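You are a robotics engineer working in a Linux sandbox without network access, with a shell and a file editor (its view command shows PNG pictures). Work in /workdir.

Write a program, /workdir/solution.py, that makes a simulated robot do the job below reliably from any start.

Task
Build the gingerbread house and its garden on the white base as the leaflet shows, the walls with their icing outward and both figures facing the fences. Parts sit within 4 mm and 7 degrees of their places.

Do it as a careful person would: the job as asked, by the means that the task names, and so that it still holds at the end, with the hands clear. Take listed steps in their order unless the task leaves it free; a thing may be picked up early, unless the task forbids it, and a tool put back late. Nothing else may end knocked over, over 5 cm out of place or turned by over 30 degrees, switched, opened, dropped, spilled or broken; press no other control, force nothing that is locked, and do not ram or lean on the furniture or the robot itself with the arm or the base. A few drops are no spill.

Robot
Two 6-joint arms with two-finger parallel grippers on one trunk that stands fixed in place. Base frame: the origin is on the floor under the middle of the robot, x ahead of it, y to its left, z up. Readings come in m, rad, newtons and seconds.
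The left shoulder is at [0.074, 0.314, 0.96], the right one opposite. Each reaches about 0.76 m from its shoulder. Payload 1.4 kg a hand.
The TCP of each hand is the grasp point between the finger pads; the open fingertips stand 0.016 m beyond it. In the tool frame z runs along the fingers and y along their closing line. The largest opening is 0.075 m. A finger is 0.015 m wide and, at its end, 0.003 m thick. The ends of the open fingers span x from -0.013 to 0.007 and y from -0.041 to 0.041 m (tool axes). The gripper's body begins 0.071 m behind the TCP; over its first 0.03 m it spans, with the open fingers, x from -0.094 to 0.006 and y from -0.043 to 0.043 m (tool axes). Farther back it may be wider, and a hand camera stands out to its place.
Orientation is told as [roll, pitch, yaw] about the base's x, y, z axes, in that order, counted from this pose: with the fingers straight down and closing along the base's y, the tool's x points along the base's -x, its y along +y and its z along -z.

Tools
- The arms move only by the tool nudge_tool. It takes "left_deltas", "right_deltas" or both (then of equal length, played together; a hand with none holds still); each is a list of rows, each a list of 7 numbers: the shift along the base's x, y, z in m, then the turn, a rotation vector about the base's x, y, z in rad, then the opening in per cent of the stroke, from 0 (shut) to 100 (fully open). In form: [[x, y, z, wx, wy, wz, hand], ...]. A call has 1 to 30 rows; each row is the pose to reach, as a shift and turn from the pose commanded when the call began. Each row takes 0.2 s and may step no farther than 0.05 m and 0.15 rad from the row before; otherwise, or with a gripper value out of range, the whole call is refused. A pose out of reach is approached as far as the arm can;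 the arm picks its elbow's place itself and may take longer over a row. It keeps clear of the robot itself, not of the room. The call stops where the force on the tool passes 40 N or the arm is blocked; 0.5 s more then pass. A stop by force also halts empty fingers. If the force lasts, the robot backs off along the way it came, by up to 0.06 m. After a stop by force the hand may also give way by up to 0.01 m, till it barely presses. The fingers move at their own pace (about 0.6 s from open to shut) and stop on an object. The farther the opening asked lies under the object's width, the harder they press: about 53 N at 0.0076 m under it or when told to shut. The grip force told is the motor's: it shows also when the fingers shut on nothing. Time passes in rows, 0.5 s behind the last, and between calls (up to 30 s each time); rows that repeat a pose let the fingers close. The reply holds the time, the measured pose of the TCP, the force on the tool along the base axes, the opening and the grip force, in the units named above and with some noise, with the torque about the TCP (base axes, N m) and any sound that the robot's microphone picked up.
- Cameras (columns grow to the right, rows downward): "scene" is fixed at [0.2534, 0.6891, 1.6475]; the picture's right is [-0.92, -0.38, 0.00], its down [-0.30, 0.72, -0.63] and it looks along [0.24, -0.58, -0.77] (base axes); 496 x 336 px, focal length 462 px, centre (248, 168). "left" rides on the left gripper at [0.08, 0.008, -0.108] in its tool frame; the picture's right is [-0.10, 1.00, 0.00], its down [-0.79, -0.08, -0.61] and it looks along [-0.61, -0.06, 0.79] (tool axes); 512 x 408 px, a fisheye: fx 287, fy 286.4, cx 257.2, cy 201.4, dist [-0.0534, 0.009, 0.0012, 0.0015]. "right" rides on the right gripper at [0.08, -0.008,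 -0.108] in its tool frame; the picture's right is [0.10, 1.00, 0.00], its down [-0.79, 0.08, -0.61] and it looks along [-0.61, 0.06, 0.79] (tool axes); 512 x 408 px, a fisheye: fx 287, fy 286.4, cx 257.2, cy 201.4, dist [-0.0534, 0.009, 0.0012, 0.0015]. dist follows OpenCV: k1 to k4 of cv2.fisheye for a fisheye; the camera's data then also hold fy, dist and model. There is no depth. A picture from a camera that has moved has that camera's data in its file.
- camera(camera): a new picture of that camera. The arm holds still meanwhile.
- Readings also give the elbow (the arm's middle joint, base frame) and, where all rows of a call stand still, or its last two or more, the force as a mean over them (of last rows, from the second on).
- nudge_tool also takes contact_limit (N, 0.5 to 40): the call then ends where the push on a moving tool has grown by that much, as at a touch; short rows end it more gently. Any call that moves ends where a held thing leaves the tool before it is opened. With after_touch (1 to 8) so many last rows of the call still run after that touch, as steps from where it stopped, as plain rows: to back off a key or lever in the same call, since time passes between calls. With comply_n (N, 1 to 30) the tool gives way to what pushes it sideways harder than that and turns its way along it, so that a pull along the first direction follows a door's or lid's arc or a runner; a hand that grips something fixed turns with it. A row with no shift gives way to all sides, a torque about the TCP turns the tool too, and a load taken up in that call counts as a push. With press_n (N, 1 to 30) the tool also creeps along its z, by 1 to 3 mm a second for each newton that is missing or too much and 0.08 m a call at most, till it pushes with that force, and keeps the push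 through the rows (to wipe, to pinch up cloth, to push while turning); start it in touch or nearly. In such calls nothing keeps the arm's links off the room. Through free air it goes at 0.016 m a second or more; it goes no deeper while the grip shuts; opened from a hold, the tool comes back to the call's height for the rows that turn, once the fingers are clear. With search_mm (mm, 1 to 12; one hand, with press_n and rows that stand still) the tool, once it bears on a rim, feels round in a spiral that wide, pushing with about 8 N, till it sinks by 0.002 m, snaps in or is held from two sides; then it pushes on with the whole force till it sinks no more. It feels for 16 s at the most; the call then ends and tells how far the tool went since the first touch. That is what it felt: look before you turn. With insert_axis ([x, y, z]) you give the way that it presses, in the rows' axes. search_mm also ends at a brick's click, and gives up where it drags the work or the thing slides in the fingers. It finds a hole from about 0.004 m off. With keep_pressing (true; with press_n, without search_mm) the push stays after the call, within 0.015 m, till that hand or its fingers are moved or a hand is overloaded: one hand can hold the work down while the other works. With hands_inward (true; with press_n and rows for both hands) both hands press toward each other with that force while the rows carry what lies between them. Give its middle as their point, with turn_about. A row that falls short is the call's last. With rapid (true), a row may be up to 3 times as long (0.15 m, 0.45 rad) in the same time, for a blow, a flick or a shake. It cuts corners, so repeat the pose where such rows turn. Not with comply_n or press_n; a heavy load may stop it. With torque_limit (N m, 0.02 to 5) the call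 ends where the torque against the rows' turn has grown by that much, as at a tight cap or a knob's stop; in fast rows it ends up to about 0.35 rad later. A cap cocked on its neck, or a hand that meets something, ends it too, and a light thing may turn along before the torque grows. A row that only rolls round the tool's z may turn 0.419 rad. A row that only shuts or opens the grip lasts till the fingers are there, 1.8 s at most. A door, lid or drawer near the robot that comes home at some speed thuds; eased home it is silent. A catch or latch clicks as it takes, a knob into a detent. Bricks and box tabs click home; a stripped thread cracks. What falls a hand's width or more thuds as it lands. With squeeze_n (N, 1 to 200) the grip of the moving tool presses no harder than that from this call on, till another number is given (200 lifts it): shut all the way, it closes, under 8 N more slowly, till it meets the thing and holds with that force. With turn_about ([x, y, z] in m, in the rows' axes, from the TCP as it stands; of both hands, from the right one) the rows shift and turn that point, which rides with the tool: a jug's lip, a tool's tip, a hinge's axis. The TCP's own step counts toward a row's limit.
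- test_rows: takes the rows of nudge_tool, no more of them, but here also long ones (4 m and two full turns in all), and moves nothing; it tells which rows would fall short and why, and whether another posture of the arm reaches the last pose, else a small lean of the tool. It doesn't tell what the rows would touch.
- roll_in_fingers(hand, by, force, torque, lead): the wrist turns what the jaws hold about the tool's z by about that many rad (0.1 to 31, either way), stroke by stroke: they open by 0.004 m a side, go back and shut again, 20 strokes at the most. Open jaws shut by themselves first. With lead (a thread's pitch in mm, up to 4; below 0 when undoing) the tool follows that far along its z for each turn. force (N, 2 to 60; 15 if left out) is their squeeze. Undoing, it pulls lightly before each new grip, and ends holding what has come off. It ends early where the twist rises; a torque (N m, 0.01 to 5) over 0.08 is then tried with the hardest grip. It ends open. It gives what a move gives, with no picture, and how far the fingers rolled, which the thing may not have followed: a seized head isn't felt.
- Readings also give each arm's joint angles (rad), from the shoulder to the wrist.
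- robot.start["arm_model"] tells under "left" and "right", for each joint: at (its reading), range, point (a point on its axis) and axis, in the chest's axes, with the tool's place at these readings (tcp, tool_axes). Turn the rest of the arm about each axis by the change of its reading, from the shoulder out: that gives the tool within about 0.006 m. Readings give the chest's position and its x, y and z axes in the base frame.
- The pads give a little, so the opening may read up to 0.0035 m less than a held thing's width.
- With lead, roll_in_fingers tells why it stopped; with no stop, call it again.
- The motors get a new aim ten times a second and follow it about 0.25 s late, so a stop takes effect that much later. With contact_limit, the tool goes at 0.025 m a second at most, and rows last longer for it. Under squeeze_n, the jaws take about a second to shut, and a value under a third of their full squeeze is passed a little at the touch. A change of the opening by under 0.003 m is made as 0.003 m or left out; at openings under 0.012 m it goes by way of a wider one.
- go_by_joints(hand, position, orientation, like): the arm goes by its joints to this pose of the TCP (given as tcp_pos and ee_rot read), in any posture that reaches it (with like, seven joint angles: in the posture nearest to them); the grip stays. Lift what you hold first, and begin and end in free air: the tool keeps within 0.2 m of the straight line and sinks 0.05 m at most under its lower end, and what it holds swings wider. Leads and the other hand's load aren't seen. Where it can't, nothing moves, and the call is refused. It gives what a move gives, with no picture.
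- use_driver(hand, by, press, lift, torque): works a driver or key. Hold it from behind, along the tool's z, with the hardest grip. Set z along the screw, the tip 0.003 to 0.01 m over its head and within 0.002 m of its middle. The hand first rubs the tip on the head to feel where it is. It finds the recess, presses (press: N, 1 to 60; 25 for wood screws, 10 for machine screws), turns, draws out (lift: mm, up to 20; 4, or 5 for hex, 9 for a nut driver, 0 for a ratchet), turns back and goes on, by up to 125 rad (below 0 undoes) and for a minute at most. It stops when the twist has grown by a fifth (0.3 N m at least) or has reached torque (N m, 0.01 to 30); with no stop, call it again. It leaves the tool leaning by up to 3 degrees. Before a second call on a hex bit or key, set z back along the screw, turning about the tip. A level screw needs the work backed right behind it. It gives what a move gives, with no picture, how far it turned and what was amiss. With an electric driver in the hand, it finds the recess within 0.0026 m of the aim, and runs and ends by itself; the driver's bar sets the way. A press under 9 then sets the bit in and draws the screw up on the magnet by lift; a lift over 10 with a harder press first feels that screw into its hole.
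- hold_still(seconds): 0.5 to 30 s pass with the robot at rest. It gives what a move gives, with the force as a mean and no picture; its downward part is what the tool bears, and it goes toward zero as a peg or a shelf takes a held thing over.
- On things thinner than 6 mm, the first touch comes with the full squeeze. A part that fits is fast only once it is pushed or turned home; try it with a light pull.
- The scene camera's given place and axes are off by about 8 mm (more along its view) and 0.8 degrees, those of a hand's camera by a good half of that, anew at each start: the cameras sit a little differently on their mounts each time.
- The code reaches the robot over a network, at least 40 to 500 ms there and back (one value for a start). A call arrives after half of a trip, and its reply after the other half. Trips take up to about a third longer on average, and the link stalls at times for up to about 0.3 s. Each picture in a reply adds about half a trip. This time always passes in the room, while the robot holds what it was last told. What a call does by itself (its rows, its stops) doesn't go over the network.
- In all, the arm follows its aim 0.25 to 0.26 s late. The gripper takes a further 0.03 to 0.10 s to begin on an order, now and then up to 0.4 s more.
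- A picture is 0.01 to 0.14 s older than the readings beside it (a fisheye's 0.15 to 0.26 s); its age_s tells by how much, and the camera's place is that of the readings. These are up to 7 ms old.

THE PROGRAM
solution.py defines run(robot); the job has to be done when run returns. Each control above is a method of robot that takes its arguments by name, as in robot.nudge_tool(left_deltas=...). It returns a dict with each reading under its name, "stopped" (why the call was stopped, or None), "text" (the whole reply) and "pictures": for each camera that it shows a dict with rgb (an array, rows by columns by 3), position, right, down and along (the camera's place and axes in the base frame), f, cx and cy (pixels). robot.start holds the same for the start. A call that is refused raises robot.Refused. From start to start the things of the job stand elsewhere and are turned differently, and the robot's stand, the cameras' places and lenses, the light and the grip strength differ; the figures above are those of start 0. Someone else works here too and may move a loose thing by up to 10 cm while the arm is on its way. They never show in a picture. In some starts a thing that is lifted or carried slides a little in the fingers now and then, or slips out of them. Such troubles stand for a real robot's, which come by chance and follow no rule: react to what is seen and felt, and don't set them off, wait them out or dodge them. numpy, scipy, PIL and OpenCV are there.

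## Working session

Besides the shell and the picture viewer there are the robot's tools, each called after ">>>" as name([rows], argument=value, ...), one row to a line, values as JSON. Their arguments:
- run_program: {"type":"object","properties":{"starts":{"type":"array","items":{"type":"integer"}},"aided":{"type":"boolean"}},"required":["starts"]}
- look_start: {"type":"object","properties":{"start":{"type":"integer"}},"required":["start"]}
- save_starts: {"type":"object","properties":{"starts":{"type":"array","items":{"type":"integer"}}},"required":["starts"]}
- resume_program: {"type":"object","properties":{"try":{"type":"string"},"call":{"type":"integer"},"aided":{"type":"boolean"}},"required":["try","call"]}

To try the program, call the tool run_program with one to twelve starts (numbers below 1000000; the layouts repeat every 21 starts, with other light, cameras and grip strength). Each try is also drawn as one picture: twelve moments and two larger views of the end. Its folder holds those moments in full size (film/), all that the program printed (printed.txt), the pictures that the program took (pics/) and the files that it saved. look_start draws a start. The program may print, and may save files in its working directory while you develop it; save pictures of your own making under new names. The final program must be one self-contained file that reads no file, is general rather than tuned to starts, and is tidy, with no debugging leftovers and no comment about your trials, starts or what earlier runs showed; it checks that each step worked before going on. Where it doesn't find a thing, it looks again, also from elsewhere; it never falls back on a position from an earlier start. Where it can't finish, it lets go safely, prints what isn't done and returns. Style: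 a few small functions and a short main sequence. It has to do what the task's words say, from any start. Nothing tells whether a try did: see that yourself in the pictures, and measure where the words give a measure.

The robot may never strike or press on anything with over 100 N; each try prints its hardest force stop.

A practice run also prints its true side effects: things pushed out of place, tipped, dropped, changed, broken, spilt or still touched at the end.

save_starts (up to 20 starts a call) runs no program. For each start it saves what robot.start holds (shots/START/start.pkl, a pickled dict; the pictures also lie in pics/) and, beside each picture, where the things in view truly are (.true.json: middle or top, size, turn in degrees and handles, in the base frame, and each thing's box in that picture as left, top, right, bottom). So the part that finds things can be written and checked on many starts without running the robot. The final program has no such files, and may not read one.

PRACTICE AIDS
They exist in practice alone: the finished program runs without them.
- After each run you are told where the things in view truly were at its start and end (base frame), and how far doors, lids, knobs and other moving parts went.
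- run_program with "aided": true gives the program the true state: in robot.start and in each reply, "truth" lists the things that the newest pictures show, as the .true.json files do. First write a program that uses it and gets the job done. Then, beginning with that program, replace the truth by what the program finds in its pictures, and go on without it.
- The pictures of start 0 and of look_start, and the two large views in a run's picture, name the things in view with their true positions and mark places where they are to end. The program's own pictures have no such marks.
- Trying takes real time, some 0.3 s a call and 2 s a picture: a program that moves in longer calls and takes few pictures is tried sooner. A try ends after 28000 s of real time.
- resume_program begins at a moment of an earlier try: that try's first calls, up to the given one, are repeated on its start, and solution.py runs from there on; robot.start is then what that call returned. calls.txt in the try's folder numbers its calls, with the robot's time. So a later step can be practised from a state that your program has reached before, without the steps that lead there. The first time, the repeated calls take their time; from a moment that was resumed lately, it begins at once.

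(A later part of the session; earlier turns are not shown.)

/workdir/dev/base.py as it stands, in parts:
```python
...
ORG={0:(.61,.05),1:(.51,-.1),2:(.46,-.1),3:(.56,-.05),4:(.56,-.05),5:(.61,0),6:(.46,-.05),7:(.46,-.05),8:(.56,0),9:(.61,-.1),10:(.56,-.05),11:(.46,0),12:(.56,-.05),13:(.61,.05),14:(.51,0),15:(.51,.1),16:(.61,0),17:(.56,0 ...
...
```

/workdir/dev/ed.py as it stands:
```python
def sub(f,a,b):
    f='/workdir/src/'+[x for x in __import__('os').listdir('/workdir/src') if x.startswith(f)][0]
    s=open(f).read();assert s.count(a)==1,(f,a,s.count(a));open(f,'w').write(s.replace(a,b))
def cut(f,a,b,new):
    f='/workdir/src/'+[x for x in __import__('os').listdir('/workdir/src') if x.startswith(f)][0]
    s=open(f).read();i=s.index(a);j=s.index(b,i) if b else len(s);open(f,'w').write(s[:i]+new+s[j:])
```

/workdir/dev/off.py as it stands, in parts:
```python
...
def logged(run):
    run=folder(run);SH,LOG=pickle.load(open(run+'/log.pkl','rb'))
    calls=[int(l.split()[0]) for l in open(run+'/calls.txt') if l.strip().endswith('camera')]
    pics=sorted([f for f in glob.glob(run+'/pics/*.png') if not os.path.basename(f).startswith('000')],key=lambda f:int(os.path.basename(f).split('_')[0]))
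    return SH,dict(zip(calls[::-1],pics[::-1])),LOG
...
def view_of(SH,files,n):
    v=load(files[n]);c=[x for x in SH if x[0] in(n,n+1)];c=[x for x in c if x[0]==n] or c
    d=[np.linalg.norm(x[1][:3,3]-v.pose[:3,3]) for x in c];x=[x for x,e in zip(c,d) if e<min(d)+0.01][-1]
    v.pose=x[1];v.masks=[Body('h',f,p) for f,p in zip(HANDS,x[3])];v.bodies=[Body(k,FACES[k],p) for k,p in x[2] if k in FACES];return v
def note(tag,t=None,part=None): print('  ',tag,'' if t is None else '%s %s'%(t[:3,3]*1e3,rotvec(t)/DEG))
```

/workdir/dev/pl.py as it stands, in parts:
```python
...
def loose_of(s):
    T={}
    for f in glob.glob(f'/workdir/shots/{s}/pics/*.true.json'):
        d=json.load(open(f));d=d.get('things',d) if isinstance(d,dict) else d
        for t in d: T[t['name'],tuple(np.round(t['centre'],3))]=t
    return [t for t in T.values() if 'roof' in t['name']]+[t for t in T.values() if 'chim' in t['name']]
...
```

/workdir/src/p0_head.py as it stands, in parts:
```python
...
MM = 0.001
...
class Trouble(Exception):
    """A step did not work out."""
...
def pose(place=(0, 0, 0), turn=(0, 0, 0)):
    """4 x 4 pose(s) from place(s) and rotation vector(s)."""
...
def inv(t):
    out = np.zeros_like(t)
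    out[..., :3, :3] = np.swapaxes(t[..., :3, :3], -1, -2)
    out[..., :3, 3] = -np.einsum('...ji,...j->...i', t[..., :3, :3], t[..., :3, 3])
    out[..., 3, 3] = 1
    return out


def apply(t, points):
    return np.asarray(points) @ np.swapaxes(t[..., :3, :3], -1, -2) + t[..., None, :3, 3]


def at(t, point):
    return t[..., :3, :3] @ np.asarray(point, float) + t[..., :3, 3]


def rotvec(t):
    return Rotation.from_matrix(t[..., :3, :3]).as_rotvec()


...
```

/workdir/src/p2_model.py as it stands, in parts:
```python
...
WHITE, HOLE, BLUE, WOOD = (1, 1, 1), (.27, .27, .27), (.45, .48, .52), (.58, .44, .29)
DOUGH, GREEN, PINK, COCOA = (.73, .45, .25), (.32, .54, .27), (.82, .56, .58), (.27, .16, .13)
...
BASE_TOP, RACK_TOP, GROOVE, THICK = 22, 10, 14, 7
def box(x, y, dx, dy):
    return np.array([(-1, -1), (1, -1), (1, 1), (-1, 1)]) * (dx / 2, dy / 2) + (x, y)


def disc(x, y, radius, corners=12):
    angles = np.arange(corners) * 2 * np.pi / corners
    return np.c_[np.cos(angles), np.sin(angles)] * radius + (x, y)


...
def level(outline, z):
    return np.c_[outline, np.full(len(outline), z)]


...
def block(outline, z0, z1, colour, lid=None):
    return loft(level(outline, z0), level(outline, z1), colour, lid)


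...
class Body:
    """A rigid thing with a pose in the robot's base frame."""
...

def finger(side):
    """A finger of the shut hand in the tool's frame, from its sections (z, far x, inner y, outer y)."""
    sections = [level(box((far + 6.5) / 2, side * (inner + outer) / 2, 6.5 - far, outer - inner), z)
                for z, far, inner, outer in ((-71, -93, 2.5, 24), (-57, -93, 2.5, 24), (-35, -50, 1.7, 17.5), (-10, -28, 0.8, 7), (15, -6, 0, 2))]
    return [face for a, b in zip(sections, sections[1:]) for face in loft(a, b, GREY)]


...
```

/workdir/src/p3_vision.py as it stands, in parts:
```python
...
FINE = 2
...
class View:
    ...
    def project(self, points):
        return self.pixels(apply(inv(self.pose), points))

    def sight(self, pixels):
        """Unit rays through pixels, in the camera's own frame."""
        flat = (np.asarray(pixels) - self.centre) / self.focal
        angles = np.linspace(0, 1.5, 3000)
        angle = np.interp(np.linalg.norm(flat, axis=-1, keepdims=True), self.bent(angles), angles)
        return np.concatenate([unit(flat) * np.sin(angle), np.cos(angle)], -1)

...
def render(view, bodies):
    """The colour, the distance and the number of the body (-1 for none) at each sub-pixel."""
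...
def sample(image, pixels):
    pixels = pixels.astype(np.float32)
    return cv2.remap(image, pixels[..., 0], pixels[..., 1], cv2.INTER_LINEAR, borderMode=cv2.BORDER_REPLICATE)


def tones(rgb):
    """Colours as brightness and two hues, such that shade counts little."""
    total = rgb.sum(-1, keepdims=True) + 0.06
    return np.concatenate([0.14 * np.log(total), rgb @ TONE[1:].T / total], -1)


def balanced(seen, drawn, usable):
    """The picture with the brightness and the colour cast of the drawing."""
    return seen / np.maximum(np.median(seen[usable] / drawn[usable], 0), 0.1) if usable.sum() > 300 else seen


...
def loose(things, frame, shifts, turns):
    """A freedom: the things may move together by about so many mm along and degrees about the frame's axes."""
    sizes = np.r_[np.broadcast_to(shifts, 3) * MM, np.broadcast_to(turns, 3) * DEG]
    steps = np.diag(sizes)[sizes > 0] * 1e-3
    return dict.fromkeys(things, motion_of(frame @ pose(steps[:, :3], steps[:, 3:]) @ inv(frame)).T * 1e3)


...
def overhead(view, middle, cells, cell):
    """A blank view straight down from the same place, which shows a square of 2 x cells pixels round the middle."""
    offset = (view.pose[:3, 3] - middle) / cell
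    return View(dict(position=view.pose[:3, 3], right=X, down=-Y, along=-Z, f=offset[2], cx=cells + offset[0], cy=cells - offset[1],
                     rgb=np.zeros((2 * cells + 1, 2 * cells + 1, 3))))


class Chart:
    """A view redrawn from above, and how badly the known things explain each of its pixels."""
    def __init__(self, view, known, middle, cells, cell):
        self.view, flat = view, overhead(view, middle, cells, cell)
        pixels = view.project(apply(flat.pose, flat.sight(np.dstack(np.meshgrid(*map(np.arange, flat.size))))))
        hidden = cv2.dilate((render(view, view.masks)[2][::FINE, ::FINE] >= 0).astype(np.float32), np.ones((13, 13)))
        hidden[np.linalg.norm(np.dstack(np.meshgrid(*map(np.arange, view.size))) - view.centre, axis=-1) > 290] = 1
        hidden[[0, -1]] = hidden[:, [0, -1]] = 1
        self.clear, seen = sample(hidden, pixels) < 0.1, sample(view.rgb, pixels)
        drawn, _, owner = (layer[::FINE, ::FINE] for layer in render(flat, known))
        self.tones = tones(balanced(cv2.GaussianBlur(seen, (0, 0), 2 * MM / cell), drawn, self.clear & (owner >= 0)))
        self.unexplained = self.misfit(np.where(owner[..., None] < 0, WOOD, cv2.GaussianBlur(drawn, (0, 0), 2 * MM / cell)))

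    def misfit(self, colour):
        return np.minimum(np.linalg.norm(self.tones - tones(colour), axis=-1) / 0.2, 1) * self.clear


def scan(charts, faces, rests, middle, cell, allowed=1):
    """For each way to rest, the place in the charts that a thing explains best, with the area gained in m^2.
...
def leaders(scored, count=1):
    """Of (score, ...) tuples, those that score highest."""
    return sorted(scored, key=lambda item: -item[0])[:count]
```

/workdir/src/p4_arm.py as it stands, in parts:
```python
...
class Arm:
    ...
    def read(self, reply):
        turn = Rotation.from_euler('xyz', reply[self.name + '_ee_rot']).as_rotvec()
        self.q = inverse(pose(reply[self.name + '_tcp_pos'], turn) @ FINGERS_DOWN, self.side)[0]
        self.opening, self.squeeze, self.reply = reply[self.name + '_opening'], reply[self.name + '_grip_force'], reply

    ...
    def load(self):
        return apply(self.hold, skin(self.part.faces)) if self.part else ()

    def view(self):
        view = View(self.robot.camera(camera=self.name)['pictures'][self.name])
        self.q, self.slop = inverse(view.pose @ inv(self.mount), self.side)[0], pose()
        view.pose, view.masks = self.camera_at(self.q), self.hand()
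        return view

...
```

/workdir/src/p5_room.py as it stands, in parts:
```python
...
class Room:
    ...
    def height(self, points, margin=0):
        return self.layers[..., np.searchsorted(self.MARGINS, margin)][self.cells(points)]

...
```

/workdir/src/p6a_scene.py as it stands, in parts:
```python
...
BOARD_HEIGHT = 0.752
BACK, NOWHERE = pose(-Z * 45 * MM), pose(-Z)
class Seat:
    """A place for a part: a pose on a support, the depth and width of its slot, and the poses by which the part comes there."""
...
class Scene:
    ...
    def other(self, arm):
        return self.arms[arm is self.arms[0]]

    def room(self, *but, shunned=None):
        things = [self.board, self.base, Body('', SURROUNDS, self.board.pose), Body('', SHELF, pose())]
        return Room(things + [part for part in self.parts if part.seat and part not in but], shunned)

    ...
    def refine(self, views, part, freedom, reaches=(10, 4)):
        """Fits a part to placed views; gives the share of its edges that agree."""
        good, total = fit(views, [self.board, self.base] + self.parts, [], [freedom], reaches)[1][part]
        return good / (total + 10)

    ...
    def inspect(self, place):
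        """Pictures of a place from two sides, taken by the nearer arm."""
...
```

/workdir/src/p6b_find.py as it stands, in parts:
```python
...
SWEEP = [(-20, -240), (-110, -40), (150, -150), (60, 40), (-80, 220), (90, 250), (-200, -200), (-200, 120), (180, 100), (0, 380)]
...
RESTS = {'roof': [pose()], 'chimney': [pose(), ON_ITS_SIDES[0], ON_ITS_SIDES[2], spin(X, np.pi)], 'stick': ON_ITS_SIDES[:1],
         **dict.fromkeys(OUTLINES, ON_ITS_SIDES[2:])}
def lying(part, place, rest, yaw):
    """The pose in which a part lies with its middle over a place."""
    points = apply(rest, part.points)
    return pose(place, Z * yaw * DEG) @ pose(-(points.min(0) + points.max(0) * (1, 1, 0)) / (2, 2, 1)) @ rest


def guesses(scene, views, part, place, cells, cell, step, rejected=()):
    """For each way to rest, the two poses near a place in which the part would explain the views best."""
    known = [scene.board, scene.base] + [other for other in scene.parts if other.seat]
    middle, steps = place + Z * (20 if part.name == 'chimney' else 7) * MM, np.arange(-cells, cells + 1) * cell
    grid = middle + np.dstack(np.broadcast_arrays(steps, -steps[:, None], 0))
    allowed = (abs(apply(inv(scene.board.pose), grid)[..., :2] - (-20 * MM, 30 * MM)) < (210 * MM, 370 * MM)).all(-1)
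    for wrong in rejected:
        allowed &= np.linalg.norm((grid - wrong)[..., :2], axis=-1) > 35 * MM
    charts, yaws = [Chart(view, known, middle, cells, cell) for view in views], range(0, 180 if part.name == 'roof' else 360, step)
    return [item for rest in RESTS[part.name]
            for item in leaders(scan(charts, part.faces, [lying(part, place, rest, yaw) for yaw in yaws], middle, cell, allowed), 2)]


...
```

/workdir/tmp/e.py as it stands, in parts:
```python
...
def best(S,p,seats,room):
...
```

>>> run_program(starts=[11,7,8,0,13,1], aided=true)

```text
start 11: the program ran to its end; ended at 222 s after 71 calls; force stops 0; side effects: none; picture: runs/031_start11/film.png
truly, at the start (base frame, m): gingerbread gable middle [0.535, 0.245, 0.807], turned -90.0 degrees; gingerbread wall middle [0.425, 0.245, 0.784], turned -90.0 degrees; gingerbread roof panel middle [0.437, -0.248, 0.764], turned 0.0 degrees; gingerbread figure middle [0.31, 0.287, 0.787], turned -90.0 degrees; wafer fence middle [0.28, 0.055, 0.772], turned -90.0 degrees; gingerbread gable middle [0.48, 0.245, 0.807], turned -90.0 degrees; gingerbread wall middle [0.37, 0.245, 0.784], turned -90.0 degrees; gingerbread roof panel middle [0.567, -0.23, 0.764], turned -71.0 degrees; gingerbread figure middle [0.31, 0.203, 0.787], turned -90.0 degrees; wafer fence middle [0.28, -0.055, 0.772], turned -90.0 degrees; chocolate chimney middle [0.344, -0.194, 0.772], turned 81.0 degrees; forked tree half middle [0.28, -0.165, 0.792], turned -90.0 degrees; pointed tree half middle [0.28, -0.268, 0.799], turned -90.0 degrees; peppermint stick middle [0.35, -0.285, 0.787], turned -90.0 degrees; pastry board middle [0.42, 0.0, 0.754], turned -90.0 degrees; grooved house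 base middle [0.46, 0.0, 0.763], turned -90.0 degrees
truly, at the end (base frame, m): gingerbread gable middle [0.535, 0.245, 0.807], turned -90.0 degrees; gingerbread wall middle [0.425, 0.245, 0.784], turned -90.0 degrees; gingerbread roof panel middle [0.415, -0.227, 0.764], turned 0.0 degrees; gingerbread figure middle [0.31, 0.287, 0.787], turned -90.0 degrees; wafer fence middle [0.28, 0.055, 0.772], turned -90.0 degrees; gingerbread gable middle [0.48, 0.245, 0.807], turned -90.0 degrees; gingerbread wall middle [0.37, 0.245, 0.784], turned -90.0 degrees; gingerbread roof panel middle [0.567, -0.23, 0.764], turned -71.0 degrees; gingerbread figure middle [0.31, 0.203, 0.787], turned -90.0 degrees; wafer fence middle [0.28, -0.055, 0.772], turned -90.0 degrees; chocolate chimney middle [0.344, -0.194, 0.772], turned 81.0 degrees; forked tree half middle [0.28, -0.165, 0.792], turned -90.0 degrees; pointed tree half middle [0.28, -0.268, 0.799], turned -90.0 degrees; peppermint stick middle [0.35, -0.285, 0.787], turned -90.0 degrees; pastry board middle [0.42, 0.0, 0.754], turned -90.0 degrees; grooved house base middle [0.46, 0.0, 0.763], turned -90.0 degrees

start 7: the program ran to its end; ended at 225 s after 71 calls; force stops 0; side effects: none; picture: runs/031_start7/film.png
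truly, at the start (base frame, m): gingerbread gable middle [0.535, 0.195, 0.807], turned -90.0 degrees; gingerbread wall middle [0.425, 0.195, 0.784], turned -90.0 degrees; gingerbread roof panel middle [0.43, -0.329, 0.764], turned 172.0 degrees; gingerbread figure middle [0.31, 0.237, 0.787], turned -90.0 degrees; wafer fence middle [0.28, 0.005, 0.772], turned -90.0 degrees; gingerbread gable middle [0.48, 0.195, 0.807], turned -90.0 degrees; gingerbread wall middle [0.37, 0.195, 0.784], turned -90.0 degrees; gingerbread roof panel middle [0.547, -0.298, 0.764], turned 0.0 degrees; gingerbread figure middle [0.31, 0.153, 0.787], turned -90.0 degrees; wafer fence middle [0.28, -0.105, 0.772], turned -90.0 degrees; chocolate chimney middle [0.337, -0.379, 0.772], turned -158.0 degrees; forked tree half middle [0.28, -0.215, 0.792], turned -90.0 degrees; pointed tree half middle [0.28, -0.318, 0.799], turned -90.0 degrees; peppermint stick middle [0.35, -0.335, 0.787], turned -90.0 degrees; pastry board middle [0.42, -0.05, 0.754], turned -90.0 degrees; grooved house base middle [0.46, -0.05, 0.763], turned -90.0 degrees
truly, at the end (base frame, m): gingerbread gable middle [0.535, 0.195, 0.807], turned -90.0 degrees; gingerbread wall middle [0.425, 0.195, 0.784], turned -90.0 degrees; gingerbread roof panel middle [0.43, -0.329, 0.764], turned 172.0 degrees; gingerbread figure middle [0.31, 0.237, 0.787], turned -90.0 degrees; wafer fence middle [0.28, 0.005, 0.772], turned -90.0 degrees; gingerbread gable middle [0.48, 0.195, 0.807], turned -90.0 degrees; gingerbread wall middle [0.37, 0.195, 0.784], turned -90.0 degrees; gingerbread roof panel middle [0.547, -0.298, 0.764], turned 0.0 degrees; gingerbread figure middle [0.31, 0.153, 0.787], turned -90.0 degrees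; wafer fence middle [0.28, -0.105, 0.772], turned -90.0 degrees; chocolate chimney middle [0.337, -0.379, 0.772], turned -158.0 degrees; forked tree half middle [0.28, -0.215, 0.792], turned -90.0 degrees; pointed tree half middle [0.28, -0.318, 0.799], turned -90.0 degrees; peppermint stick middle [0.35, -0.335, 0.787], turned -90.0 degrees; pastry board middle [0.42, -0.05, 0.754], turned -90.0 degrees; grooved house base middle [0.46, -0.05, 0.763], turned -90.0 degrees

start 8: the program ran to its end; ended at 212 s after 72 calls; force stops 0; side effects: none; picture: runs/031_start8/film.png
truly, at the start (base frame, m): gingerbread gable middle [0.635, 0.245, 0.807], turned -90.0 degrees; gingerbread wall middle [0.525, 0.245, 0.784], turned -90.0 degrees; gingerbread roof panel middle [0.537, -0.248, 0.764], turned 0.0 degrees; gingerbread figure middle [0.41, 0.287, 0.787], turned -90.0 degrees; wafer fence middle [0.38, 0.055, 0.772], turned -90.0 degrees; gingerbread gable middle [0.58, 0.245, 0.807], turned -90.0 degrees; gingerbread wall middle [0.47, 0.245, 0.784], turned -90.0 degrees; gingerbread roof panel middle [0.681, -0.204, 0.764], turned -90.0 degrees; gingerbread figure middle [0.41, 0.203, 0.787], turned -90.0 degrees; wafer fence middle [0.38, -0.055, 0.772], turned -90.0 degrees; chocolate chimney middle [0.461, -0.322, 0.772], turned -165.0 degrees; forked tree half middle [0.38, -0.165, 0.792], turned -90.0 degrees; pointed tree half middle [0.38, -0.268, 0.799], turned -90.0 degrees; peppermint stick middle [0.45, -0.285, 0.787], turned -90.0 degrees; pastry board middle [0.52, 0.0, 0.754], turned -90.0 degrees; grooved house base middle [0.56, 0.0, 0.763], turned -90.0 degrees
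truly, at the end (base frame, m): gingerbread gable middle [0.635, 0.245, 0.807], turned -90.0 degrees; gingerbread wall middle [0.525, 0.245, 0.784], turned -90.0 degrees; gingerbread roof panel middle [0.537, -0.248, 0.764], turned 0.0 degrees; gingerbread figure middle [0.41, 0.287, 0.787], turned -90.0 degrees; wafer fence middle [0.38, 0.055, 0.772], turned -90.0 degrees; gingerbread gable middle [0.58, 0.245, 0.807], turned -90.0 degrees; gingerbread wall middle [0.47, 0.245, 0.784], turned -90.0 degrees; gingerbread roof panel middle [0.681, -0.204, 0.764], turned -90.0 degrees; gingerbread figure middle [0.41, 0.203, 0.787], turned -90.0 degrees; wafer fence middle [0.38, -0.055, 0.772], turned -90.0 degrees; chocolate chimney middle [0.461, -0.322, 0.772], turned -165.0 degrees; forked tree half middle [0.38, -0.165, 0.792], turned -90.0 degrees; pointed tree half middle [0.38, -0.268, 0.799], turned -90.0 degrees; peppermint stick middle [0.45, -0.285, 0.787], turned -90.0 degrees; pastry board middle [0.52, 0.0, 0.754], turned -90.0 degrees; grooved house base middle [0.56, 0.0, 0.763], turned -90.0 degrees

start 0: the program ran to its end; ended at 223 s after 72 calls; force stops 0; side effects: none; picture: runs/031_start0/film.png
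truly, at the start (base frame, m): gingerbread gable middle [0.685, 0.295, 0.807], turned -90.0 degrees; gingerbread wall middle [0.575, 0.295, 0.784], turned -90.0 degrees; gingerbread roof panel middle [0.555, -0.172, 0.764], turned 96.0 degrees; gingerbread figure middle [0.46, 0.337, 0.787], turned -90.0 degrees; wafer fence middle [0.43, 0.105, 0.772], turned -90.0 degrees; gingerbread gable middle [0.63, 0.295, 0.807], turned -90.0 degrees; gingerbread wall middle [0.52, 0.295, 0.784], turned -90.0 degrees; gingerbread roof panel middle [0.72, -0.196, 0.764], turned -44.0 degrees; gingerbread figure middle [0.46, 0.253, 0.787], turned -90.0 degrees; wafer fence middle [0.43, -0.005, 0.772], turned -90.0 degrees; chocolate chimney middle [0.469, 0.076, 0.772], turned 18.0 degrees; forked tree half middle [0.43, -0.115, 0.792], turned -90.0 degrees; pointed tree half middle [0.43, -0.218, 0.799], turned -90.0 degrees; peppermint stick middle [0.5, -0.235, 0.787], turned -90.0 degrees
truly, at the end (base frame, m): gingerbread gable middle [0.685, 0.295, 0.807], turned -90.0 degrees; gingerbread wall middle [0.575, 0.295, 0.784], turned -90.0 degrees; gingerbread roof panel middle [0.555, -0.172, 0.764], turned 96.0 degrees; gingerbread figure middle [0.46, 0.337, 0.787], turned -90.0 degrees; wafer fence middle [0.43, 0.105, 0.772], turned -90.0 degrees; gingerbread gable middle [0.63, 0.295, 0.807], turned -90.0 degrees; gingerbread wall middle [0.52, 0.295, 0.784], turned -90.0 degrees; gingerbread roof panel middle [0.72, -0.196, 0.764], turned -44.0 degrees; gingerbread figure middle [0.46, 0.253, 0.787], turned -90.0 degrees; wafer fence middle [0.43, -0.005, 0.772], turned -90.0 degrees; chocolate chimney middle [0.469, 0.076, 0.772], turned 18.0 degrees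; forked tree half middle [0.43, -0.115, 0.792], turned -90.0 degrees; pointed tree half middle [0.43, -0.218, 0.799], turned -90.0 degrees; peppermint stick middle [0.5, -0.235, 0.787], turned -90.0 degrees; pastry board middle [0.57, 0.05, 0.754], turned -90.0 degrees; grooved house base middle [0.61, 0.05, 0.763], turned -90.0 degrees

start 13: the program ran to its end; ended at 244 s after 79 calls; force stops 0; side effects: none; picture: runs/031_start13/film.png
truly, at the start (base frame, m): gingerbread gable middle [0.685, 0.295, 0.807], turned -90.0 degrees; gingerbread wall middle [0.575, 0.295, 0.784], turned -90.0 degrees; gingerbread roof panel middle [0.587, -0.198, 0.764], turned 0.0 degrees; gingerbread figure middle [0.46, 0.337, 0.787], turned -90.0 degrees; wafer fence middle [0.43, 0.105, 0.772], turned -90.0 degrees; gingerbread gable middle [0.63, 0.295, 0.807], turned -90.0 degrees; gingerbread wall middle [0.52, 0.295, 0.784], turned -90.0 degrees; gingerbread roof panel middle [0.732, -0.195, 0.764], turned 61.0 degrees; gingerbread figure middle [0.46, 0.253, 0.787], turned -90.0 degrees; wafer fence middle [0.43, -0.005, 0.772], turned -90.0 degrees; chocolate chimney middle [0.498, -0.158, 0.772], turned -90.0 degrees; forked tree half middle [0.43, -0.115, 0.792], turned -90.0 degrees; pointed tree half middle [0.43, -0.218, 0.799], turned -90.0 degrees; peppermint stick middle [0.5, -0.235, 0.787], turned -90.0 degrees; pastry board middle [0.57, 0.05, 0.754], turned -90.0 degrees; grooved house base middle [0.61, 0.05, 0.763], turned -90.0 degrees
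truly, at the end (base frame, m): gingerbread gable middle [0.685, 0.295, 0.807], turned -90.0 degrees; gingerbread wall middle [0.575, 0.295, 0.784], turned -90.0 degrees; gingerbread roof panel middle [0.587, -0.198, 0.764], turned 0.0 degrees; gingerbread figure middle [0.46, 0.337, 0.787], turned -90.0 degrees; wafer fence middle [0.43, 0.105, 0.772], turned -90.0 degrees; gingerbread gable middle [0.63, 0.295, 0.807], turned -90.0 degrees; gingerbread wall middle [0.52, 0.295, 0.784], turned -90.0 degrees; gingerbread roof panel middle [0.732, -0.195, 0.764], turned 61.0 degrees; gingerbread figure middle [0.46, 0.253, 0.787], turned -90.0 degrees; wafer fence middle [0.43, -0.005, 0.772], turned -90.0 degrees; chocolate chimney middle [0.498, -0.158, 0.772], turned -90.0 degrees; forked tree half middle [0.43, -0.115, 0.792], turned -90.0 degrees; pointed tree half middle [0.43, -0.218, 0.799], turned -90.0 degrees; peppermint stick middle [0.5, -0.235, 0.787], turned -90.0 degrees; pastry board middle [0.57, 0.05, 0.754], turned -90.0 degrees; grooved house base middle [0.61, 0.05, 0.763], turned -90.0 degrees

start 1: the program ran to its end; ended at 246 s after 77 calls; force stops 0; side effects: none; picture: runs/031_start1/film.png
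truly, at the start (base frame, m): gingerbread gable middle [0.585, 0.145, 0.807], turned -90.0 degrees; gingerbread wall middle [0.475, 0.145, 0.784], turned -90.0 degrees; gingerbread roof panel middle [0.487, -0.348, 0.764], turned 0.0 degrees; gingerbread figure middle [0.36, 0.187, 0.787], turned -90.0 degrees; wafer fence middle [0.33, -0.045, 0.772], turned -90.0 degrees; gingerbread gable middle [0.53, 0.145, 0.807], turned -90.0 degrees; gingerbread wall middle [0.42, 0.145, 0.784], turned -90.0 degrees; gingerbread roof panel middle [0.621, -0.34, 0.764], turned 116.0 degrees; gingerbread figure middle [0.36, 0.103, 0.787], turned -90.0 degrees; wafer fence middle [0.33, -0.155, 0.772], turned -90.0 degrees; chocolate chimney middle [0.295, -0.412, 0.772], turned -88.0 degrees; forked tree half middle [0.33, -0.265, 0.792], turned -90.0 degrees; pointed tree half middle [0.33, -0.368, 0.799], turned -90.0 degrees; peppermint stick middle [0.4, -0.385, 0.787], turned -90.0 degrees; pastry board middle [0.47, -0.1, 0.754], turned -90.0 degrees; grooved house base middle [0.51, -0.1, 0.763], turned -90.0 degrees
truly, at the end (base frame, m): gingerbread gable middle [0.585, 0.145, 0.807], turned -90.0 degrees; gingerbread wall middle [0.475, 0.145, 0.784], turned -90.0 degrees; gingerbread roof panel middle [0.487, -0.348, 0.764], turned 0.0 degrees; gingerbread figure middle [0.36, 0.187, 0.787], turned -90.0 degrees; wafer fence middle [0.33, -0.045, 0.772], turned -90.0 degrees; gingerbread gable middle [0.53, 0.145, 0.807], turned -90.0 degrees; gingerbread wall middle [0.42, 0.145, 0.784], turned -90.0 degrees; gingerbread roof panel middle [0.621, -0.34, 0.764], turned 116.0 degrees; gingerbread figure middle [0.36, 0.103, 0.787], turned -90.0 degrees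; wafer fence middle [0.33, -0.155, 0.772], turned -90.0 degrees; chocolate chimney middle [0.295, -0.412, 0.772], turned -88.0 degrees; forked tree half middle [0.33, -0.265, 0.792], turned -90.0 degrees; pointed tree half middle [0.33, -0.368, 0.799], turned -90.0 degrees; peppermint stick middle [0.4, -0.385, 0.787], turned -90.0 degrees; pastry board middle [0.47, -0.1, 0.754], turned -90.0 degrees; grooved house base middle [0.51, -0.1, 0.763], turned -90.0 degrees
```

```bash
cd /workdir; for d in runs/031_*; do echo == $d; grep -E 'TROUBLE|LOST|STOPPED|END|Error|FOUND' $d/out.txt | cut -c1-170; done
```

```text
== runs/031_start0
[72] END real 194 cpu 30
== runs/031_start1
[77] END real 222 cpu 36
== runs/031_start11
[71] END real 198 cpu 34
== runs/031_start13
[79] END real 214 cpu 35
== runs/031_start7
[71] END real 205 cpu 35
== runs/031_start8
[72] END real 194 cpu 35
```

```bash
cd /workdir; tail -12 runs/031_start11/out.txt | cut -c1-200; for d in runs/031_*; do echo == $d; grep -E 'Trouble|scan|guess' $d/out.txt | cut -c1-150 | head -6; done
```

```text
[71] Traceback (most recent call last):
  File "solution.py", line 1470, in run
    S=Scene(robot);survey(S);checkpoint(S,'found')
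                   ~~~~~~^^^
  File "solution.py", line 1364, in survey
    find(scene, part)
    ~~~~^^^^^^^^^^^^^
  File "solution.py", line 1024, in find
    raise Trouble(f'the {part.name} was not found')
<run_path>.Trouble: the roof was not found

[71] END real 198 cpu 34
== runs/031_start0
[31]   scan 62.5 cm2 [ -55.9 -219.8    0. ] [ 0.   0.  -0.3] | est-true [-6.4 -7.6  0. ] yaw -6.0 tilt 0/0
[31]   scan 34.0 cm2 [ 108.  -244.6    0. ] [ 0.   0.  44.7] | est-true [-7.4 -7.6  0. ] yaw -1.0 tilt 0/0
[31]   scan 0.0 cm2 [-43.1 -47.9   0. ] [ 0.   0.  44.7] | est-true [  5.6 164.4   0. ] yaw 39.0 tilt 0/0
[35]   scan 38.1 cm2 [ -54.8 -220.2    0. ] [ 0.   0.  -0.3] | est-true [-5.3 -8.   0. ] yaw -6.0 tilt 0/0
[35]   scan 15.1 cm2 [ -86.9 -240.1    0. ] [ 0.   0.  44.7] | est-true [-37.3 -28.    0. ] yaw 39.0 tilt 0/0
[35]   scan 13.7 cm2 [ -22.9 -240.4    0. ] [  0.    0.  134.7] | est-true [ 26.7 -28.    0. ] yaw 39.0 tilt 0/0
== runs/031_start1
[32]   scan 72.9 cm2 [ -23.8 -248.1    0. ] [ 0.   0.  91.8] | est-true [-10.8  -0.5   0. ] yaw 0.0 tilt 0/0
[32]   scan 18.7 cm2 [ -26.6 -284.2    0. ] [ 0.   0.  91.8] | est-true [-14.8 -36.5   0. ] yaw 0.0 tilt 0/0
[32]   scan 8.8 cm2 [ 108.1 -240.1    0. ] [ 0.   0.  46.8] | est-true [-12.8  -4.5   0. ] yaw 19.0 tilt 0/0
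[32]   scan 1.7 cm2 [  97.2 -276.4    0. ] [ 0.   0.  91.8] | est-true [-24.8 -40.5   0. ] yaw -26.0 tilt 0/0
[36]   scan 16.4 cm2 [   3.5 -216.6    0. ] [0.  0.  1.8] | est-true [17.4 30.1  0. ] yaw 0.0 tilt 0/0
[36]   guess 0.0 cm2 0.00 [  52.8 -193.1    0. ] [  0.    0.  106.8] | est-true [-66.6  44.1   0. ] yaw -11.0 tilt 0/0
== runs/031_start11
[31]   scan 20.7 cm2 [ 104.1 -233.1   -0. ] [ 0.   0.  -0.5] | est-true [ 0.6 -1.9  0. ] yaw -19.0 tilt 0/0
[31]   scan 19.3 cm2 [ -28.1 -247.9   -0. ] [ 0.   0.  89.5] | est-true [ 20.6 -20.9   0. ] yaw 0.0 tilt 0/0
[31]   scan 0.0 cm2 [-194.4  -66.4   -0. ] [ 0.   0.  44.5] | est-true [-147.4  159.1    0. ] yaw -45.0 tilt 0/0
[35]   scan 49.9 cm2 [ -47.7 -228.6   -0. ] [ 0.   0.  89.5] | est-true [ 0.8 -1.8  0. ] yaw 0.0 tilt 0/0
[35]   scan 21.0 cm2 [ -19.5 -204.8   -0. ] [ 0.   0.  -0.5] | est-true [28.8 22.2  0. ] yaw 0.0 tilt 0/0
[35]   scan 6.3 cm2 [ -83.8 -240.2   -0. ] [ 0.   0.  44.5] | est-true [-35.2 -13.8   0. ] yaw -45.0 tilt 0/0
== runs/031_start13
[32]   scan 75.1 cm2 [ -24.4 -247.8   -0. ] [ 0.   0.  87.1] | est-true [-6.6 11.8  0. ] yaw 0.0 tilt 0/0
[32]   scan 23.1 cm2 [ -26.2 -283.7   -0. ] [ 0.   0.  87.1] | est-true [ -6.6 -24.2   0. ] yaw 0.0 tilt 0/0
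[32]   scan 19.1 cm2 [ 111.4 -254.6   -0. ] [  0.    0.  132.1] | est-true [-15.6   8.8   0. ] yaw -16.0 tilt 0/0
[32]   scan 2.7 cm2 [ -24.  -319.9   -0. ] [ 0.   0.  87.1] | est-true [ -2.6 -60.2   0. ] yaw 0.0 tilt 0/0
[37]   scan 33.9 cm2 [ -28.2 -244.4   -0. ] [ 0.   0.  87.1] | est-true [-10.5  15.    0. ] yaw 0.0 tilt 0/0
[37]   scan 19.1 cm2 [ -54.9 -219.    -0. ] [ 0.   0.  -2.9] | est-true [-38.5  39.    0. ] yaw 0.0 tilt 0/0
== runs/031_start7
[32]   scan 36.2 cm2 [  84.3 -248.9    0. ] [ 0.   0.  91.7] | est-true [-24.5 -20.4   0. ] yaw 0.0 tilt 0/0
[32]   scan 26.6 cm2 [ -30.8 -280.3    0. ] [ 0.   0.  91.7] | est-true [-23.5 -17.4   0. ] yaw 8.0 tilt 0/0
[32]   scan 3.2 cm2 [  85.4 -284.9    0. ] [ 0.   0.  91.7] | est-true [-24.5 -56.4   0. ] yaw 0.0 tilt 0/0
[32]   scan 0.0 cm2 [-73.4 -57.5   0. ] [  0.    0.  136.7] | est-true [-59.5 206.6   0. ] yaw -37.0 tilt 0/0
[36]   scan 4.3 cm2 [  95.4 -218.     0. ] [0.  0.  1.7] | est-true [-12.5  10.1   0. ] yaw 0.0 tilt 0/0
[36]   scan 0.0 cm2 [-315.8  154.     0. ] [0.  0.  1.7] | est-true [-295.5  425.1    0. ] yaw 8.0 tilt 0/0
== runs/031_start8
[31]   scan 66.4 cm2 [ -23.9 -248.     0. ] [ 0.   0.  90.6] | est-true [-10.8   4.7   0. ] yaw 0.0 tilt 0/0
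[31]   scan 31.3 cm2 [ 123.6 -202.5    0. ] [0.  0.  0.6] | est-true [-6.8  4.7  0. ] yaw 0.0 tilt 0/0
[31]   scan 10.8 cm2 [ -23.5 -284.     0. ] [ 0.   0.  90.6] | est-true [-10.8 -31.3   0. ] yaw 0.0 tilt 0/0
[31]   scan 0.0 cm2 [-221.6  -86.1    0. ] [ 0.   0.  90.6] | est-true [-206.8  168.7    0. ] yaw 0.0 tilt 0/0
[36]   scan 5.1 cm2 [-228.   150.8    0. ] [0.  0.  0.6] | est-true [-210.8  405.6    0. ] yaw 0.0 tilt 0/0
[36]   guess 9.8 cm2 0.03 [-213.7  139.     0.1] [-0.   0.1  0.6] | est-true [-196.7  393.7    0.1] yaw 0.0 tilt 0/0
```

```bash
cd /workdir; cat >> dev/off.py <<'E'
def scene_at(run,n):
    class R: pass
    r=R();r.start=pickle.load(open('/workdir/shots/0/start.pkl','rb'));S=Scene(r);SH,files,LOG=logged(run);x=[x for x in SH if x[0]<=n][-1]
    for b,(k,p) in zip([S.board,S.base]+S.parts,x[2]): b.pose=p
    return S,SH,files
E
cat > tmp/f4.py <<'E'
exec(open('/workdir/dev/off.py').read())
S,SH,files=scene_at('031_8',31);print(S.board.pose[:3,3],rotvec(S.board.pose));r=S.room();print(r.height(at(S.board.pose,(-.024,-.248,0))+level(disc(0,0,.02,8),0)), sorted(files)[:20])
E
python3 tmp/f4.py
```

```text
[0.6 0.  0.8] [ 0.  0. -0.]
[0.8 0.8 0.8 0.8 0.8 0.8 0.8 0.8] [4, 6, 9, 12, 14, 16, 20, 22, 25, 27, 29, 31, 34, 36, 38, 40, 44, 46, 48, 50]
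```

```bash
cd /workdir; cat > tmp/f4.py <<'E'
exec(open('/workdir/dev/off.py').read())
S,SH,files=scene_at('031_8',31);r=S.room();pl=at(S.board.pose,(-.024,-.248,0));print(S.board.pose[:3,3]*1e3,r.height(pl+level(disc(0,0,.02,8),0))*1e3)
V=[view_of(SH,files,n) for n in(29,31)];p=S.parts[11]
print([(round(g*1e4,1)) for g,_ in guesses(S,V,p,pl,25,2*MM,15)],[(round(g*1e4,1)) for g,_ in guesses(S,V,p,pl,50,4*MM,15)])
E
python3 tmp/f4.py
```

```text
[552.6   4.4 752. ] [752. 752. 752. 752. 752. 752. 752. 752.]
[np.float32(-13.1), np.float32(-14.0)] [np.float32(65.8), np.float32(41.7)]
```

```bash
cd /workdir; python3 - <<'E'
exec(open('/workdir/dev/ed.py').read())
cut('p3',"        hidden = cv2.dilate((render(view, view.masks)","    def misfit",'''        drawn, _, owner = (layer[::FINE, ::FINE] for layer in render(view, known + view.masks))
        hidden = cv2.dilate((owner >= len(known)).astype(np.float32), np.ones((13, 13)))
        hidden[np.linalg.norm(np.dstack(np.meshgrid(*map(np.arange, view.size))) - view.centre, axis=-1) > 290] = 1
        hidden[[0, -1]] = hidden[:, [0, -1]] = 1
        self.clear, seen = sample(hidden, pixels) < 0.1, sample(balanced(view.rgb, drawn, (owner >= 0) & (hidden == 0)), pixels)
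        self.tones = tones(cv2.GaussianBlur(seen, (0, 0), 2 * MM / cell))
        drawn, _, owner = (layer[::FINE, ::FINE] for layer in render(flat, known))
        self.unexplained = self.misfit(np.where(owner[..., None] < 0, WOOD, cv2.GaussianBlur(drawn, (0, 0), 2 * MM / cell)))

''')
cut('p6b',"def guesses(",None,'''def guesses(scene, views, part, place, reach, cell, step, rejected=()):
    """For each way to rest, the two poses within reach of a place in which the part would explain the views best."""
    known = [scene.board, scene.base] + [other for other in scene.parts if other.seat]
    cells = int((reach + np.ptp(part.points, axis=0).max() * 0.6) / cell)
    middle, steps = place + Z * (20 if part.name == 'chimney' else 7) * MM, np.arange(-cells, cells + 1) * cell
    grid = middle + np.dstack(np.broadcast_arrays(steps, -steps[:, None], 0))
    allowed = (abs(apply(inv(scene.board.pose), grid)[..., :2] - (-20 * MM, 30 * MM)) < (210 * MM, 370 * MM)).all(-1)
    allowed &= abs(grid - middle).max(-1) < reach
    for wrong in rejected:
        allowed &= np.linalg.norm((grid - wrong)[..., :2], axis=-1) > 30 * MM
    charts, yaws = [Chart(view, known, middle, cells, cell) for view in views], range(0, 180 if part.name == 'roof' else 360, step)
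    return [item for rest in RESTS[part.name]
            for item in leaders(scan(charts, part.faces, [lying(part, place, rest, yaw) for yaw in yaws], middle, cell, allowed), 2)]


def identify(scene, views, part, place):
    """Fits a part that lies near a place in every likely way; gives the best share of agreeing edges and leaves it in that pose."""
    heights = scene.room().height(place + level(disc(0, 0, 20 * MM, 8), 0))
    levels = [z for z in BOARD_HEIGHT + np.array([-12, 0, RACK_TOP, BASE_TOP]) * MM if abs(heights - z).min() < 1.5 * MM]
    found, fits = [item for z in levels for item in guesses(scene, views, part, np.r_[place[:2], z], 25 * MM, 2 * MM, 15)], [(0, NOWHERE)]
    for gain, part.pose in leaders(found, 6):
        if gain > max(0.4 * leaders(found)[0][0], 1e-4):
            tilt = 1 if part.name == 'chimney' else 5
            fits.append((scene.refine(views, part, loose([part], pose(part.middle), (4, 4, tilt), (tilt, tilt, 6)), (14, 8, 4)), part.pose))
            note('guess %.1f cm2 %.2f' % (gain * 1e4, fits[-1][0]), inv(scene.board.pose) @ part.pose, part)
    share, part.pose = leaders(fits)[0]
    return share


def find(scene, part):
    """Looks for a part where it was last, then all over the board and round it."""
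    places = [part.middle] * int(part.pose[2, 3] > 0) + [at(scene.board.pose, (x * MM, y * MM, 0)) for x, y in SWEEP]
    part.seat, part.pose = None, NOWHERE
    for place in (np.r_[place[:2], BOARD_HEIGHT] for place in places):
        views, rejected = scene.inspect(place), []
        while views and len(rejected) < 4:
            gain, part.pose = leaders(guesses(scene, views, part, place, 180 * MM, 4 * MM, 45, rejected))[0]
            note('scan %.1f cm2' % (gain * 1e4), inv(scene.board.pose) @ part.pose, part)
            if gain < 2e-4:
                break
            rejected.append(part.middle)
            share = identify(scene, views, part, part.middle)
            if share > 0.3 and (share < 0.7 or np.linalg.norm((part.middle - place)[:2]) > 0.1):
                share = identify(scene, scene.inspect(part.middle) or views, part, part.middle)
            if share > 0.5:
                part.seat = Seat(scene.board, inv(scene.board.pose) @ part.pose)
                return
        part.pose = NOWHERE
    raise Trouble(f'the {part.name} was not found')
''')
E
cat > tmp/f3.py <<'E'
exec(open('/workdir/dev/off.py').read())
exec(open('/workdir/dev/pl.py').read().split('\n',1)[1].split('def setup')[0])
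CASES=[('031_11',(33,35),(-20,-240)),('031_8',(29,31),(-20,-240)),('031_7',(30,32),(-20,-240)),('031_1',(30,32),(-20,-240)),('031_13',(30,32),(-20,-240)),('031_0',(33,35),(-110,-40)),
('030_6',(40,54),(71,-287)),('030_6',(50,52),(71,-287)),('030_2',(52,54),(175,-133)),('030_12',(46,48),(174,-135)),('030_12',(22,72),(174,-135))]
for run,ns,pl in CASES[int(sys.argv[1])::int(sys.argv[2])]:
    S,SH,files=scene_at(run,ns[1]);V=[view_of(SH,files,n) for n in ns];place=at(S.board.pose,(pl[0]*MM,pl[1]*MM,0));s0=int(run[4:])
    print(run,ns,'true',[(np.array(t['centre'][:2])-ORG[s0]).round(3)*1e3 for t in loose_of(s0)])
    for p in S.parts[11:]: p.pose=NOWHERE
    for p in S.parts[11:]:
        rej=[];out=[]
        for _ in range(3):
            t=time.time();g,p.pose=leaders(guesses(S,V,p,place,.18,4*MM,45,rej))[0]
            if g<2e-4: break
            rej.append(p.middle);R=[];note=lambda t,*a:R.append(t[6:]);s=identify(S,V,p,p.middle);out.append('%.0f>%.2f %s t%.0f'%(g*1e4,s,(at(inv(S.board.pose),p.middle)*1e3).round(),np.degrees(np.arccos(min(1,p.pose[2,2])))))
            if s>.5: p.seat=Seat(S.board,inv(S.board.pose)@p.pose);break
        else: p.pose=NOWHERE
        if not p.seat: p.pose=NOWHERE
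        print('   ',p.name,' | '.join(out),flush=True)
E
export OMP_NUM_THREADS=1 OPENBLAS_NUM_THREADS=1; (python3 tmp/f3.py 0 2 > tmp/a.txt 2>&1 &  python3 tmp/f3.py 1 2 > tmp/b.txt 2>&1; wait); cat tmp/a.txt tmp/b.txt | sed 's/array//g'
```

```text
031_11 (33, 35) true [([ -23., -248.]), ([ 107., -230.]), ([-116., -194.])]
    roof 60>0.75 [ -45. -229.   11.] t1
    roof 15>0.65 [ 105. -232.   13.] t1
    chimney 7>0.14 [  53. -339.   20.] t180 | 4>0.24 [ -31. -313.   13.] t90 | 3>0.25 [  18. -325.    3.] t90
031_7 (30, 32) true [([ -30., -279.]), ([  87., -248.]), ([-123., -329.])]
    roof 50>0.90 [  88. -249.   12.] t0
    roof 44>0.86 [ -29. -279.   12.] t0
    chimney 7>0.10 [ 163. -330.   20.] t180 | 4>0.10 [ 118. -330.   20.] t180
031_13 (30, 32) true [([ -23., -248.]), ([ 122., -245.]), ([-112., -208.])]
    roof 74>0.87 [ -22. -249.   11.] t0
    roof 31>0.80 [ 123. -246.   11.] t1
    chimney 7>0.14 [  32. -340.   20.] t180 | 5>0.11 [  78. -341.   20.] t180 | 2>0.21 [  28. -341.   20.] t180
030_6 (40, 54) true [([ -23., -248.]), ([ 153., -274.]), ([  71., -287.])]
    roof 72>0.91 [ -23. -249.   12.] t1
    roof 24>0.79 [ 153. -275.   10.] t13
    chimney 10>0.78 [  71. -288.   20.] t1
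030_2 (52, 54) true [([ -23., -248.]), ([ 106., -268.]), ([ 175., -133.])]
    roof 26>0.85 [ 106. -269.   11.] t1
    roof 17>0.79 [ -23. -249.   12.] t0
    chimney 6>0.10 [189.  -3.   8.] t0 | 4>0.09 [189.  15.  25.] t90
030_12 (22, 72) true [([ -23., -248.]), ([ 135., -303.]), ([ 174., -135.])]
    roof 
    roof 
    chimney 6>0.21 [ 174. -137.    1.] t90 | 2>0.18 [ 115. -292.   15.] t90
031_8 (29, 31) true [([ -23., -248.]), ([ 121., -204.]), ([ -99., -322.])]
    roof 62>0.86 [ -22. -249.   13.] t1
    roof 53>0.80 [ 122. -204.   12.] t2
    chimney 
031_1 (30, 32) true [([ -23., -248.]), ([ 111., -240.]), ([-215., -312.])]
    roof 79>0.76 [ -23. -248.   11.] t0
    roof 20>0.77 [ 112. -240.   12.] t1
    chimney 4>0.18 [ 134. -318.    3.] t90 | 2>0.19 [  92. -309.   13.] t90
031_0 (33, 35) true [([ -55., -222.]), ([ 110., -246.]), ([-141.,   26.])]
    roof 37>0.82 [ -55. -223.   11.] t0
    roof 
    chimney 3>0.57 [-142.   26.   19.] t0
030_6 (50, 52) true [([ -23., -248.]), ([ 153., -274.]), ([  71., -287.])]
    roof 50>0.92 [ -23. -249.   12.] t1
    roof 
    chimney 10>0.49 [  74. -289.   20.] t0
030_12 (46, 48) true [([ -23., -248.]), ([ 135., -303.]), ([ 174., -135.])]
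    roof 3>0.60 [ 106. -329.   13.] t1
    roof 
    chimney 3>0.00 [ -552.    18. -1732.] t0
```

```bash
cd /workdir; python3 dev/show.py 031_13 1 2 30r 32r; cp tmp/m.png tmp/m1.png;  python3 dev/show.py 031_8 1 2 29r 31r; python3 -c "
import cv2,numpy as np
cv2.imwrite('tmp/m.png',np.vstack([cv2.imread('tmp/m1.png'),cv2.imread('tmp/m.png')]))"
```

```text
(no output)
```

View /workdir/tmp/m.png

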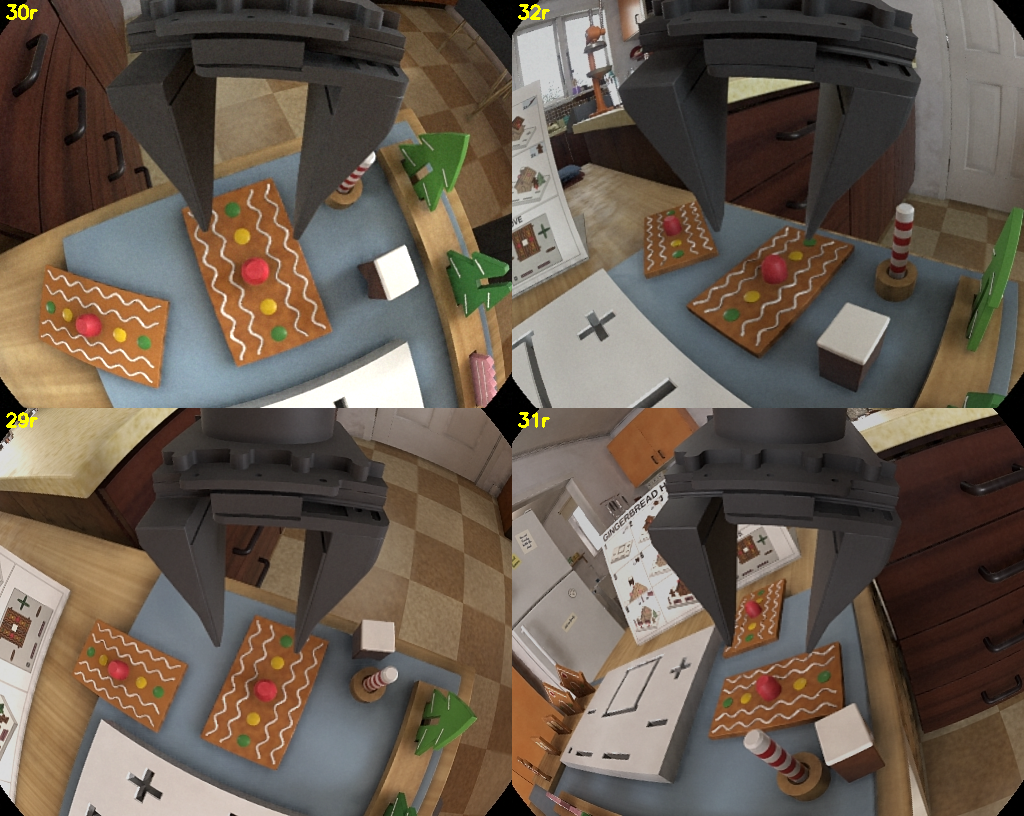

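```bash
cd /workdir; python3 - <<'E'
exec(open('/workdir/dev/ed.py').read())
sub('p3',"""        self.unexplained = self.misfit(np.where(owner[..., None] < 0, WOOD, cv2.GaussianBlur(drawn, (0, 0), 2 * MM / cell)))
""","""        self.unexplained = self.misfit(np.where(owner[..., None] < 0, WOOD, cv2.GaussianBlur(drawn, (0, 0), 2 * MM / cell)))
        if known:
            self.unexplained[owner < 0] = 0.3 * self.clear[owner < 0]
""")
sub('p2',"""

def finger(side):""","""TABLE = block(box(-15, 50, 430, 790), -40, -12, WOOD)


def finger(side):""")
sub('p6b',"known = [scene.board, scene.base] + [other","known = [Body('', TABLE, scene.board.pose), scene.board, scene.base] + [other")
sub('p6b',"180 * MM, 4 * MM, 45, rejected","180 * MM, 3 * MM, 30, rejected")
E
sed -i 's/.18,4\*MM,45/.18,3*MM,30/' tmp/f3.py
export OMP_NUM_THREADS=1 OPENBLAS_NUM_THREADS=1; time (python3 tmp/f3.py 0 2 > tmp/a.txt 2>&1 &  python3 tmp/f3.py 1 2 > tmp/b.txt 2>&1; wait); cat tmp/a.txt tmp/b.txt | sed 's/array//g' | grep -v '^    roof .*0\.[789]'
```

```text
031_11 (33, 35) true [([ -23., -248.]), ([ 107., -230.]), ([-116., -194.])]
    roof 19>0.65 [ 104. -232.   13.] t1
    chimney 
031_7 (30, 32) true [([ -30., -279.]), ([  87., -248.]), ([-123., -329.])]
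    chimney 2>0.06 [ 166. -340.   13.] t90
031_13 (30, 32) true [([ -23., -248.]), ([ 122., -245.]), ([-112., -208.])]
    chimney 
030_6 (40, 54) true [([ -23., -248.]), ([ 153., -274.]), ([  71., -287.])]
    chimney 8>0.85 [  71. -288.   20.] t1
030_2 (52, 54) true [([ -23., -248.]), ([ 106., -268.]), ([ 175., -133.])]
    chimney 
030_12 (22, 72) true [([ -23., -248.]), ([ 135., -303.]), ([ 174., -135.])]
    roof 4>0.46 [ 107. -329.   10.] t0
    roof 4>0.46 [ 107. -329.   10.] t0
    chimney 
031_8 (29, 31) true [([ -23., -248.]), ([ 121., -204.]), ([ -99., -322.])]
    chimney 
031_1 (30, 32) true [([ -23., -248.]), ([ 111., -240.]), ([-215., -312.])]
    chimney 
031_0 (33, 35) true [([ -55., -222.]), ([ 110., -246.]), ([-141.,   26.])]
    roof 
    chimney 2>0.64 [-142.   26.   19.] t0
030_6 (50, 52) true [([ -23., -248.]), ([ 153., -274.]), ([  71., -287.])]
    roof 
    chimney 11>0.49 [  74. -289.   20.] t0
030_12 (46, 48) true [([ -23., -248.]), ([ 135., -303.]), ([ 174., -135.])]
    roof 8>0.60 [ 106. -329.   13.] t1
    roof 
    chimney 
real	0m40.392s
user	1m6.403s
sys	0m0.759s
```

```bash
cd /workdir; cat > tmp/f4.py <<'E'
exec(open('/workdir/dev/off.py').read())
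ims=[]
for run,n,pl in(('031_13',30,(-112,-208)),('031_13',32,(-112,-208)),('031_8',29,(-99,-322)),('031_8',31,(-99,-322)),('030_2',52,(175,-133)),('030_12',46,(174,-135))):
    S,SH,files=scene_at(run,n);v=view_of(SH,files,n);pl=at(S.board.pose,(pl[0]*MM,pl[1]*MM,.02))
    known=[Body('',TABLE,S.board.pose),S.board,S.base]+S.parts[:11];c=Chart(v,known,pl,40,2*MM)
    flat=overhead(v,pl,40,2*MM);px=v.project(apply(flat.pose,flat.sight(np.dstack(np.meshgrid(*map(np.arange,flat.size))))))
    dr,_,ow=(l[::FINE,::FINE] for l in render(v,known+v.masks));b=balanced(v.rgb,dr,(ow>=0)&(ow<len(known)));seen=sample(b,px)
    g=lambda a:np.repeat(a[...,None],3,2)
    col=np.vstack([seen[...,::-1]*.7,g(c.unexplained),g(c.misfit(np.array(WHITE))),g(c.misfit(np.array(COCOA)*.65))]);ims.append(cv2.resize(np.clip(col*255,0,255).astype(np.uint8),None,fx=2,fy=2))
    for P in((0,0,.02),(0,.03,-.02)): print(run,n,sample(b,v.project((pl+P)[None])[None])[0,0].round(2).tolist(),end=' ')
    print()
cv2.imwrite('tmp/m.png',np.hstack(ims))
E
python3 tmp/f4.py | sed -E 's/(\.[0-9]{2})[0-9]+/\1/g'
```

```text
031_13 30 [1.00, 1.05, 1.05] 031_13 30 [0.37, 0.44, 0.5] 
031_13 32 [0.97, 0.98, 0.94] 031_13 32 [0.40, 0.46, 0.50] 
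031_8 29 [0.82, 0.88, 0.87] 031_8 29 [0.36, 0.30, 0.18] 
031_8 31 [0.93, 0.94, 0.93] 031_8 31 [0.49, 0.37, 0.25] 
030_2 52 [0.43, 0.30, 0.25] 030_2 52 [0.63, 0.52, 0.38] 
030_12 46 [0.33, 0.28, 0.25] 030_12 46 [0.41, 0.34, 0.25] 
```

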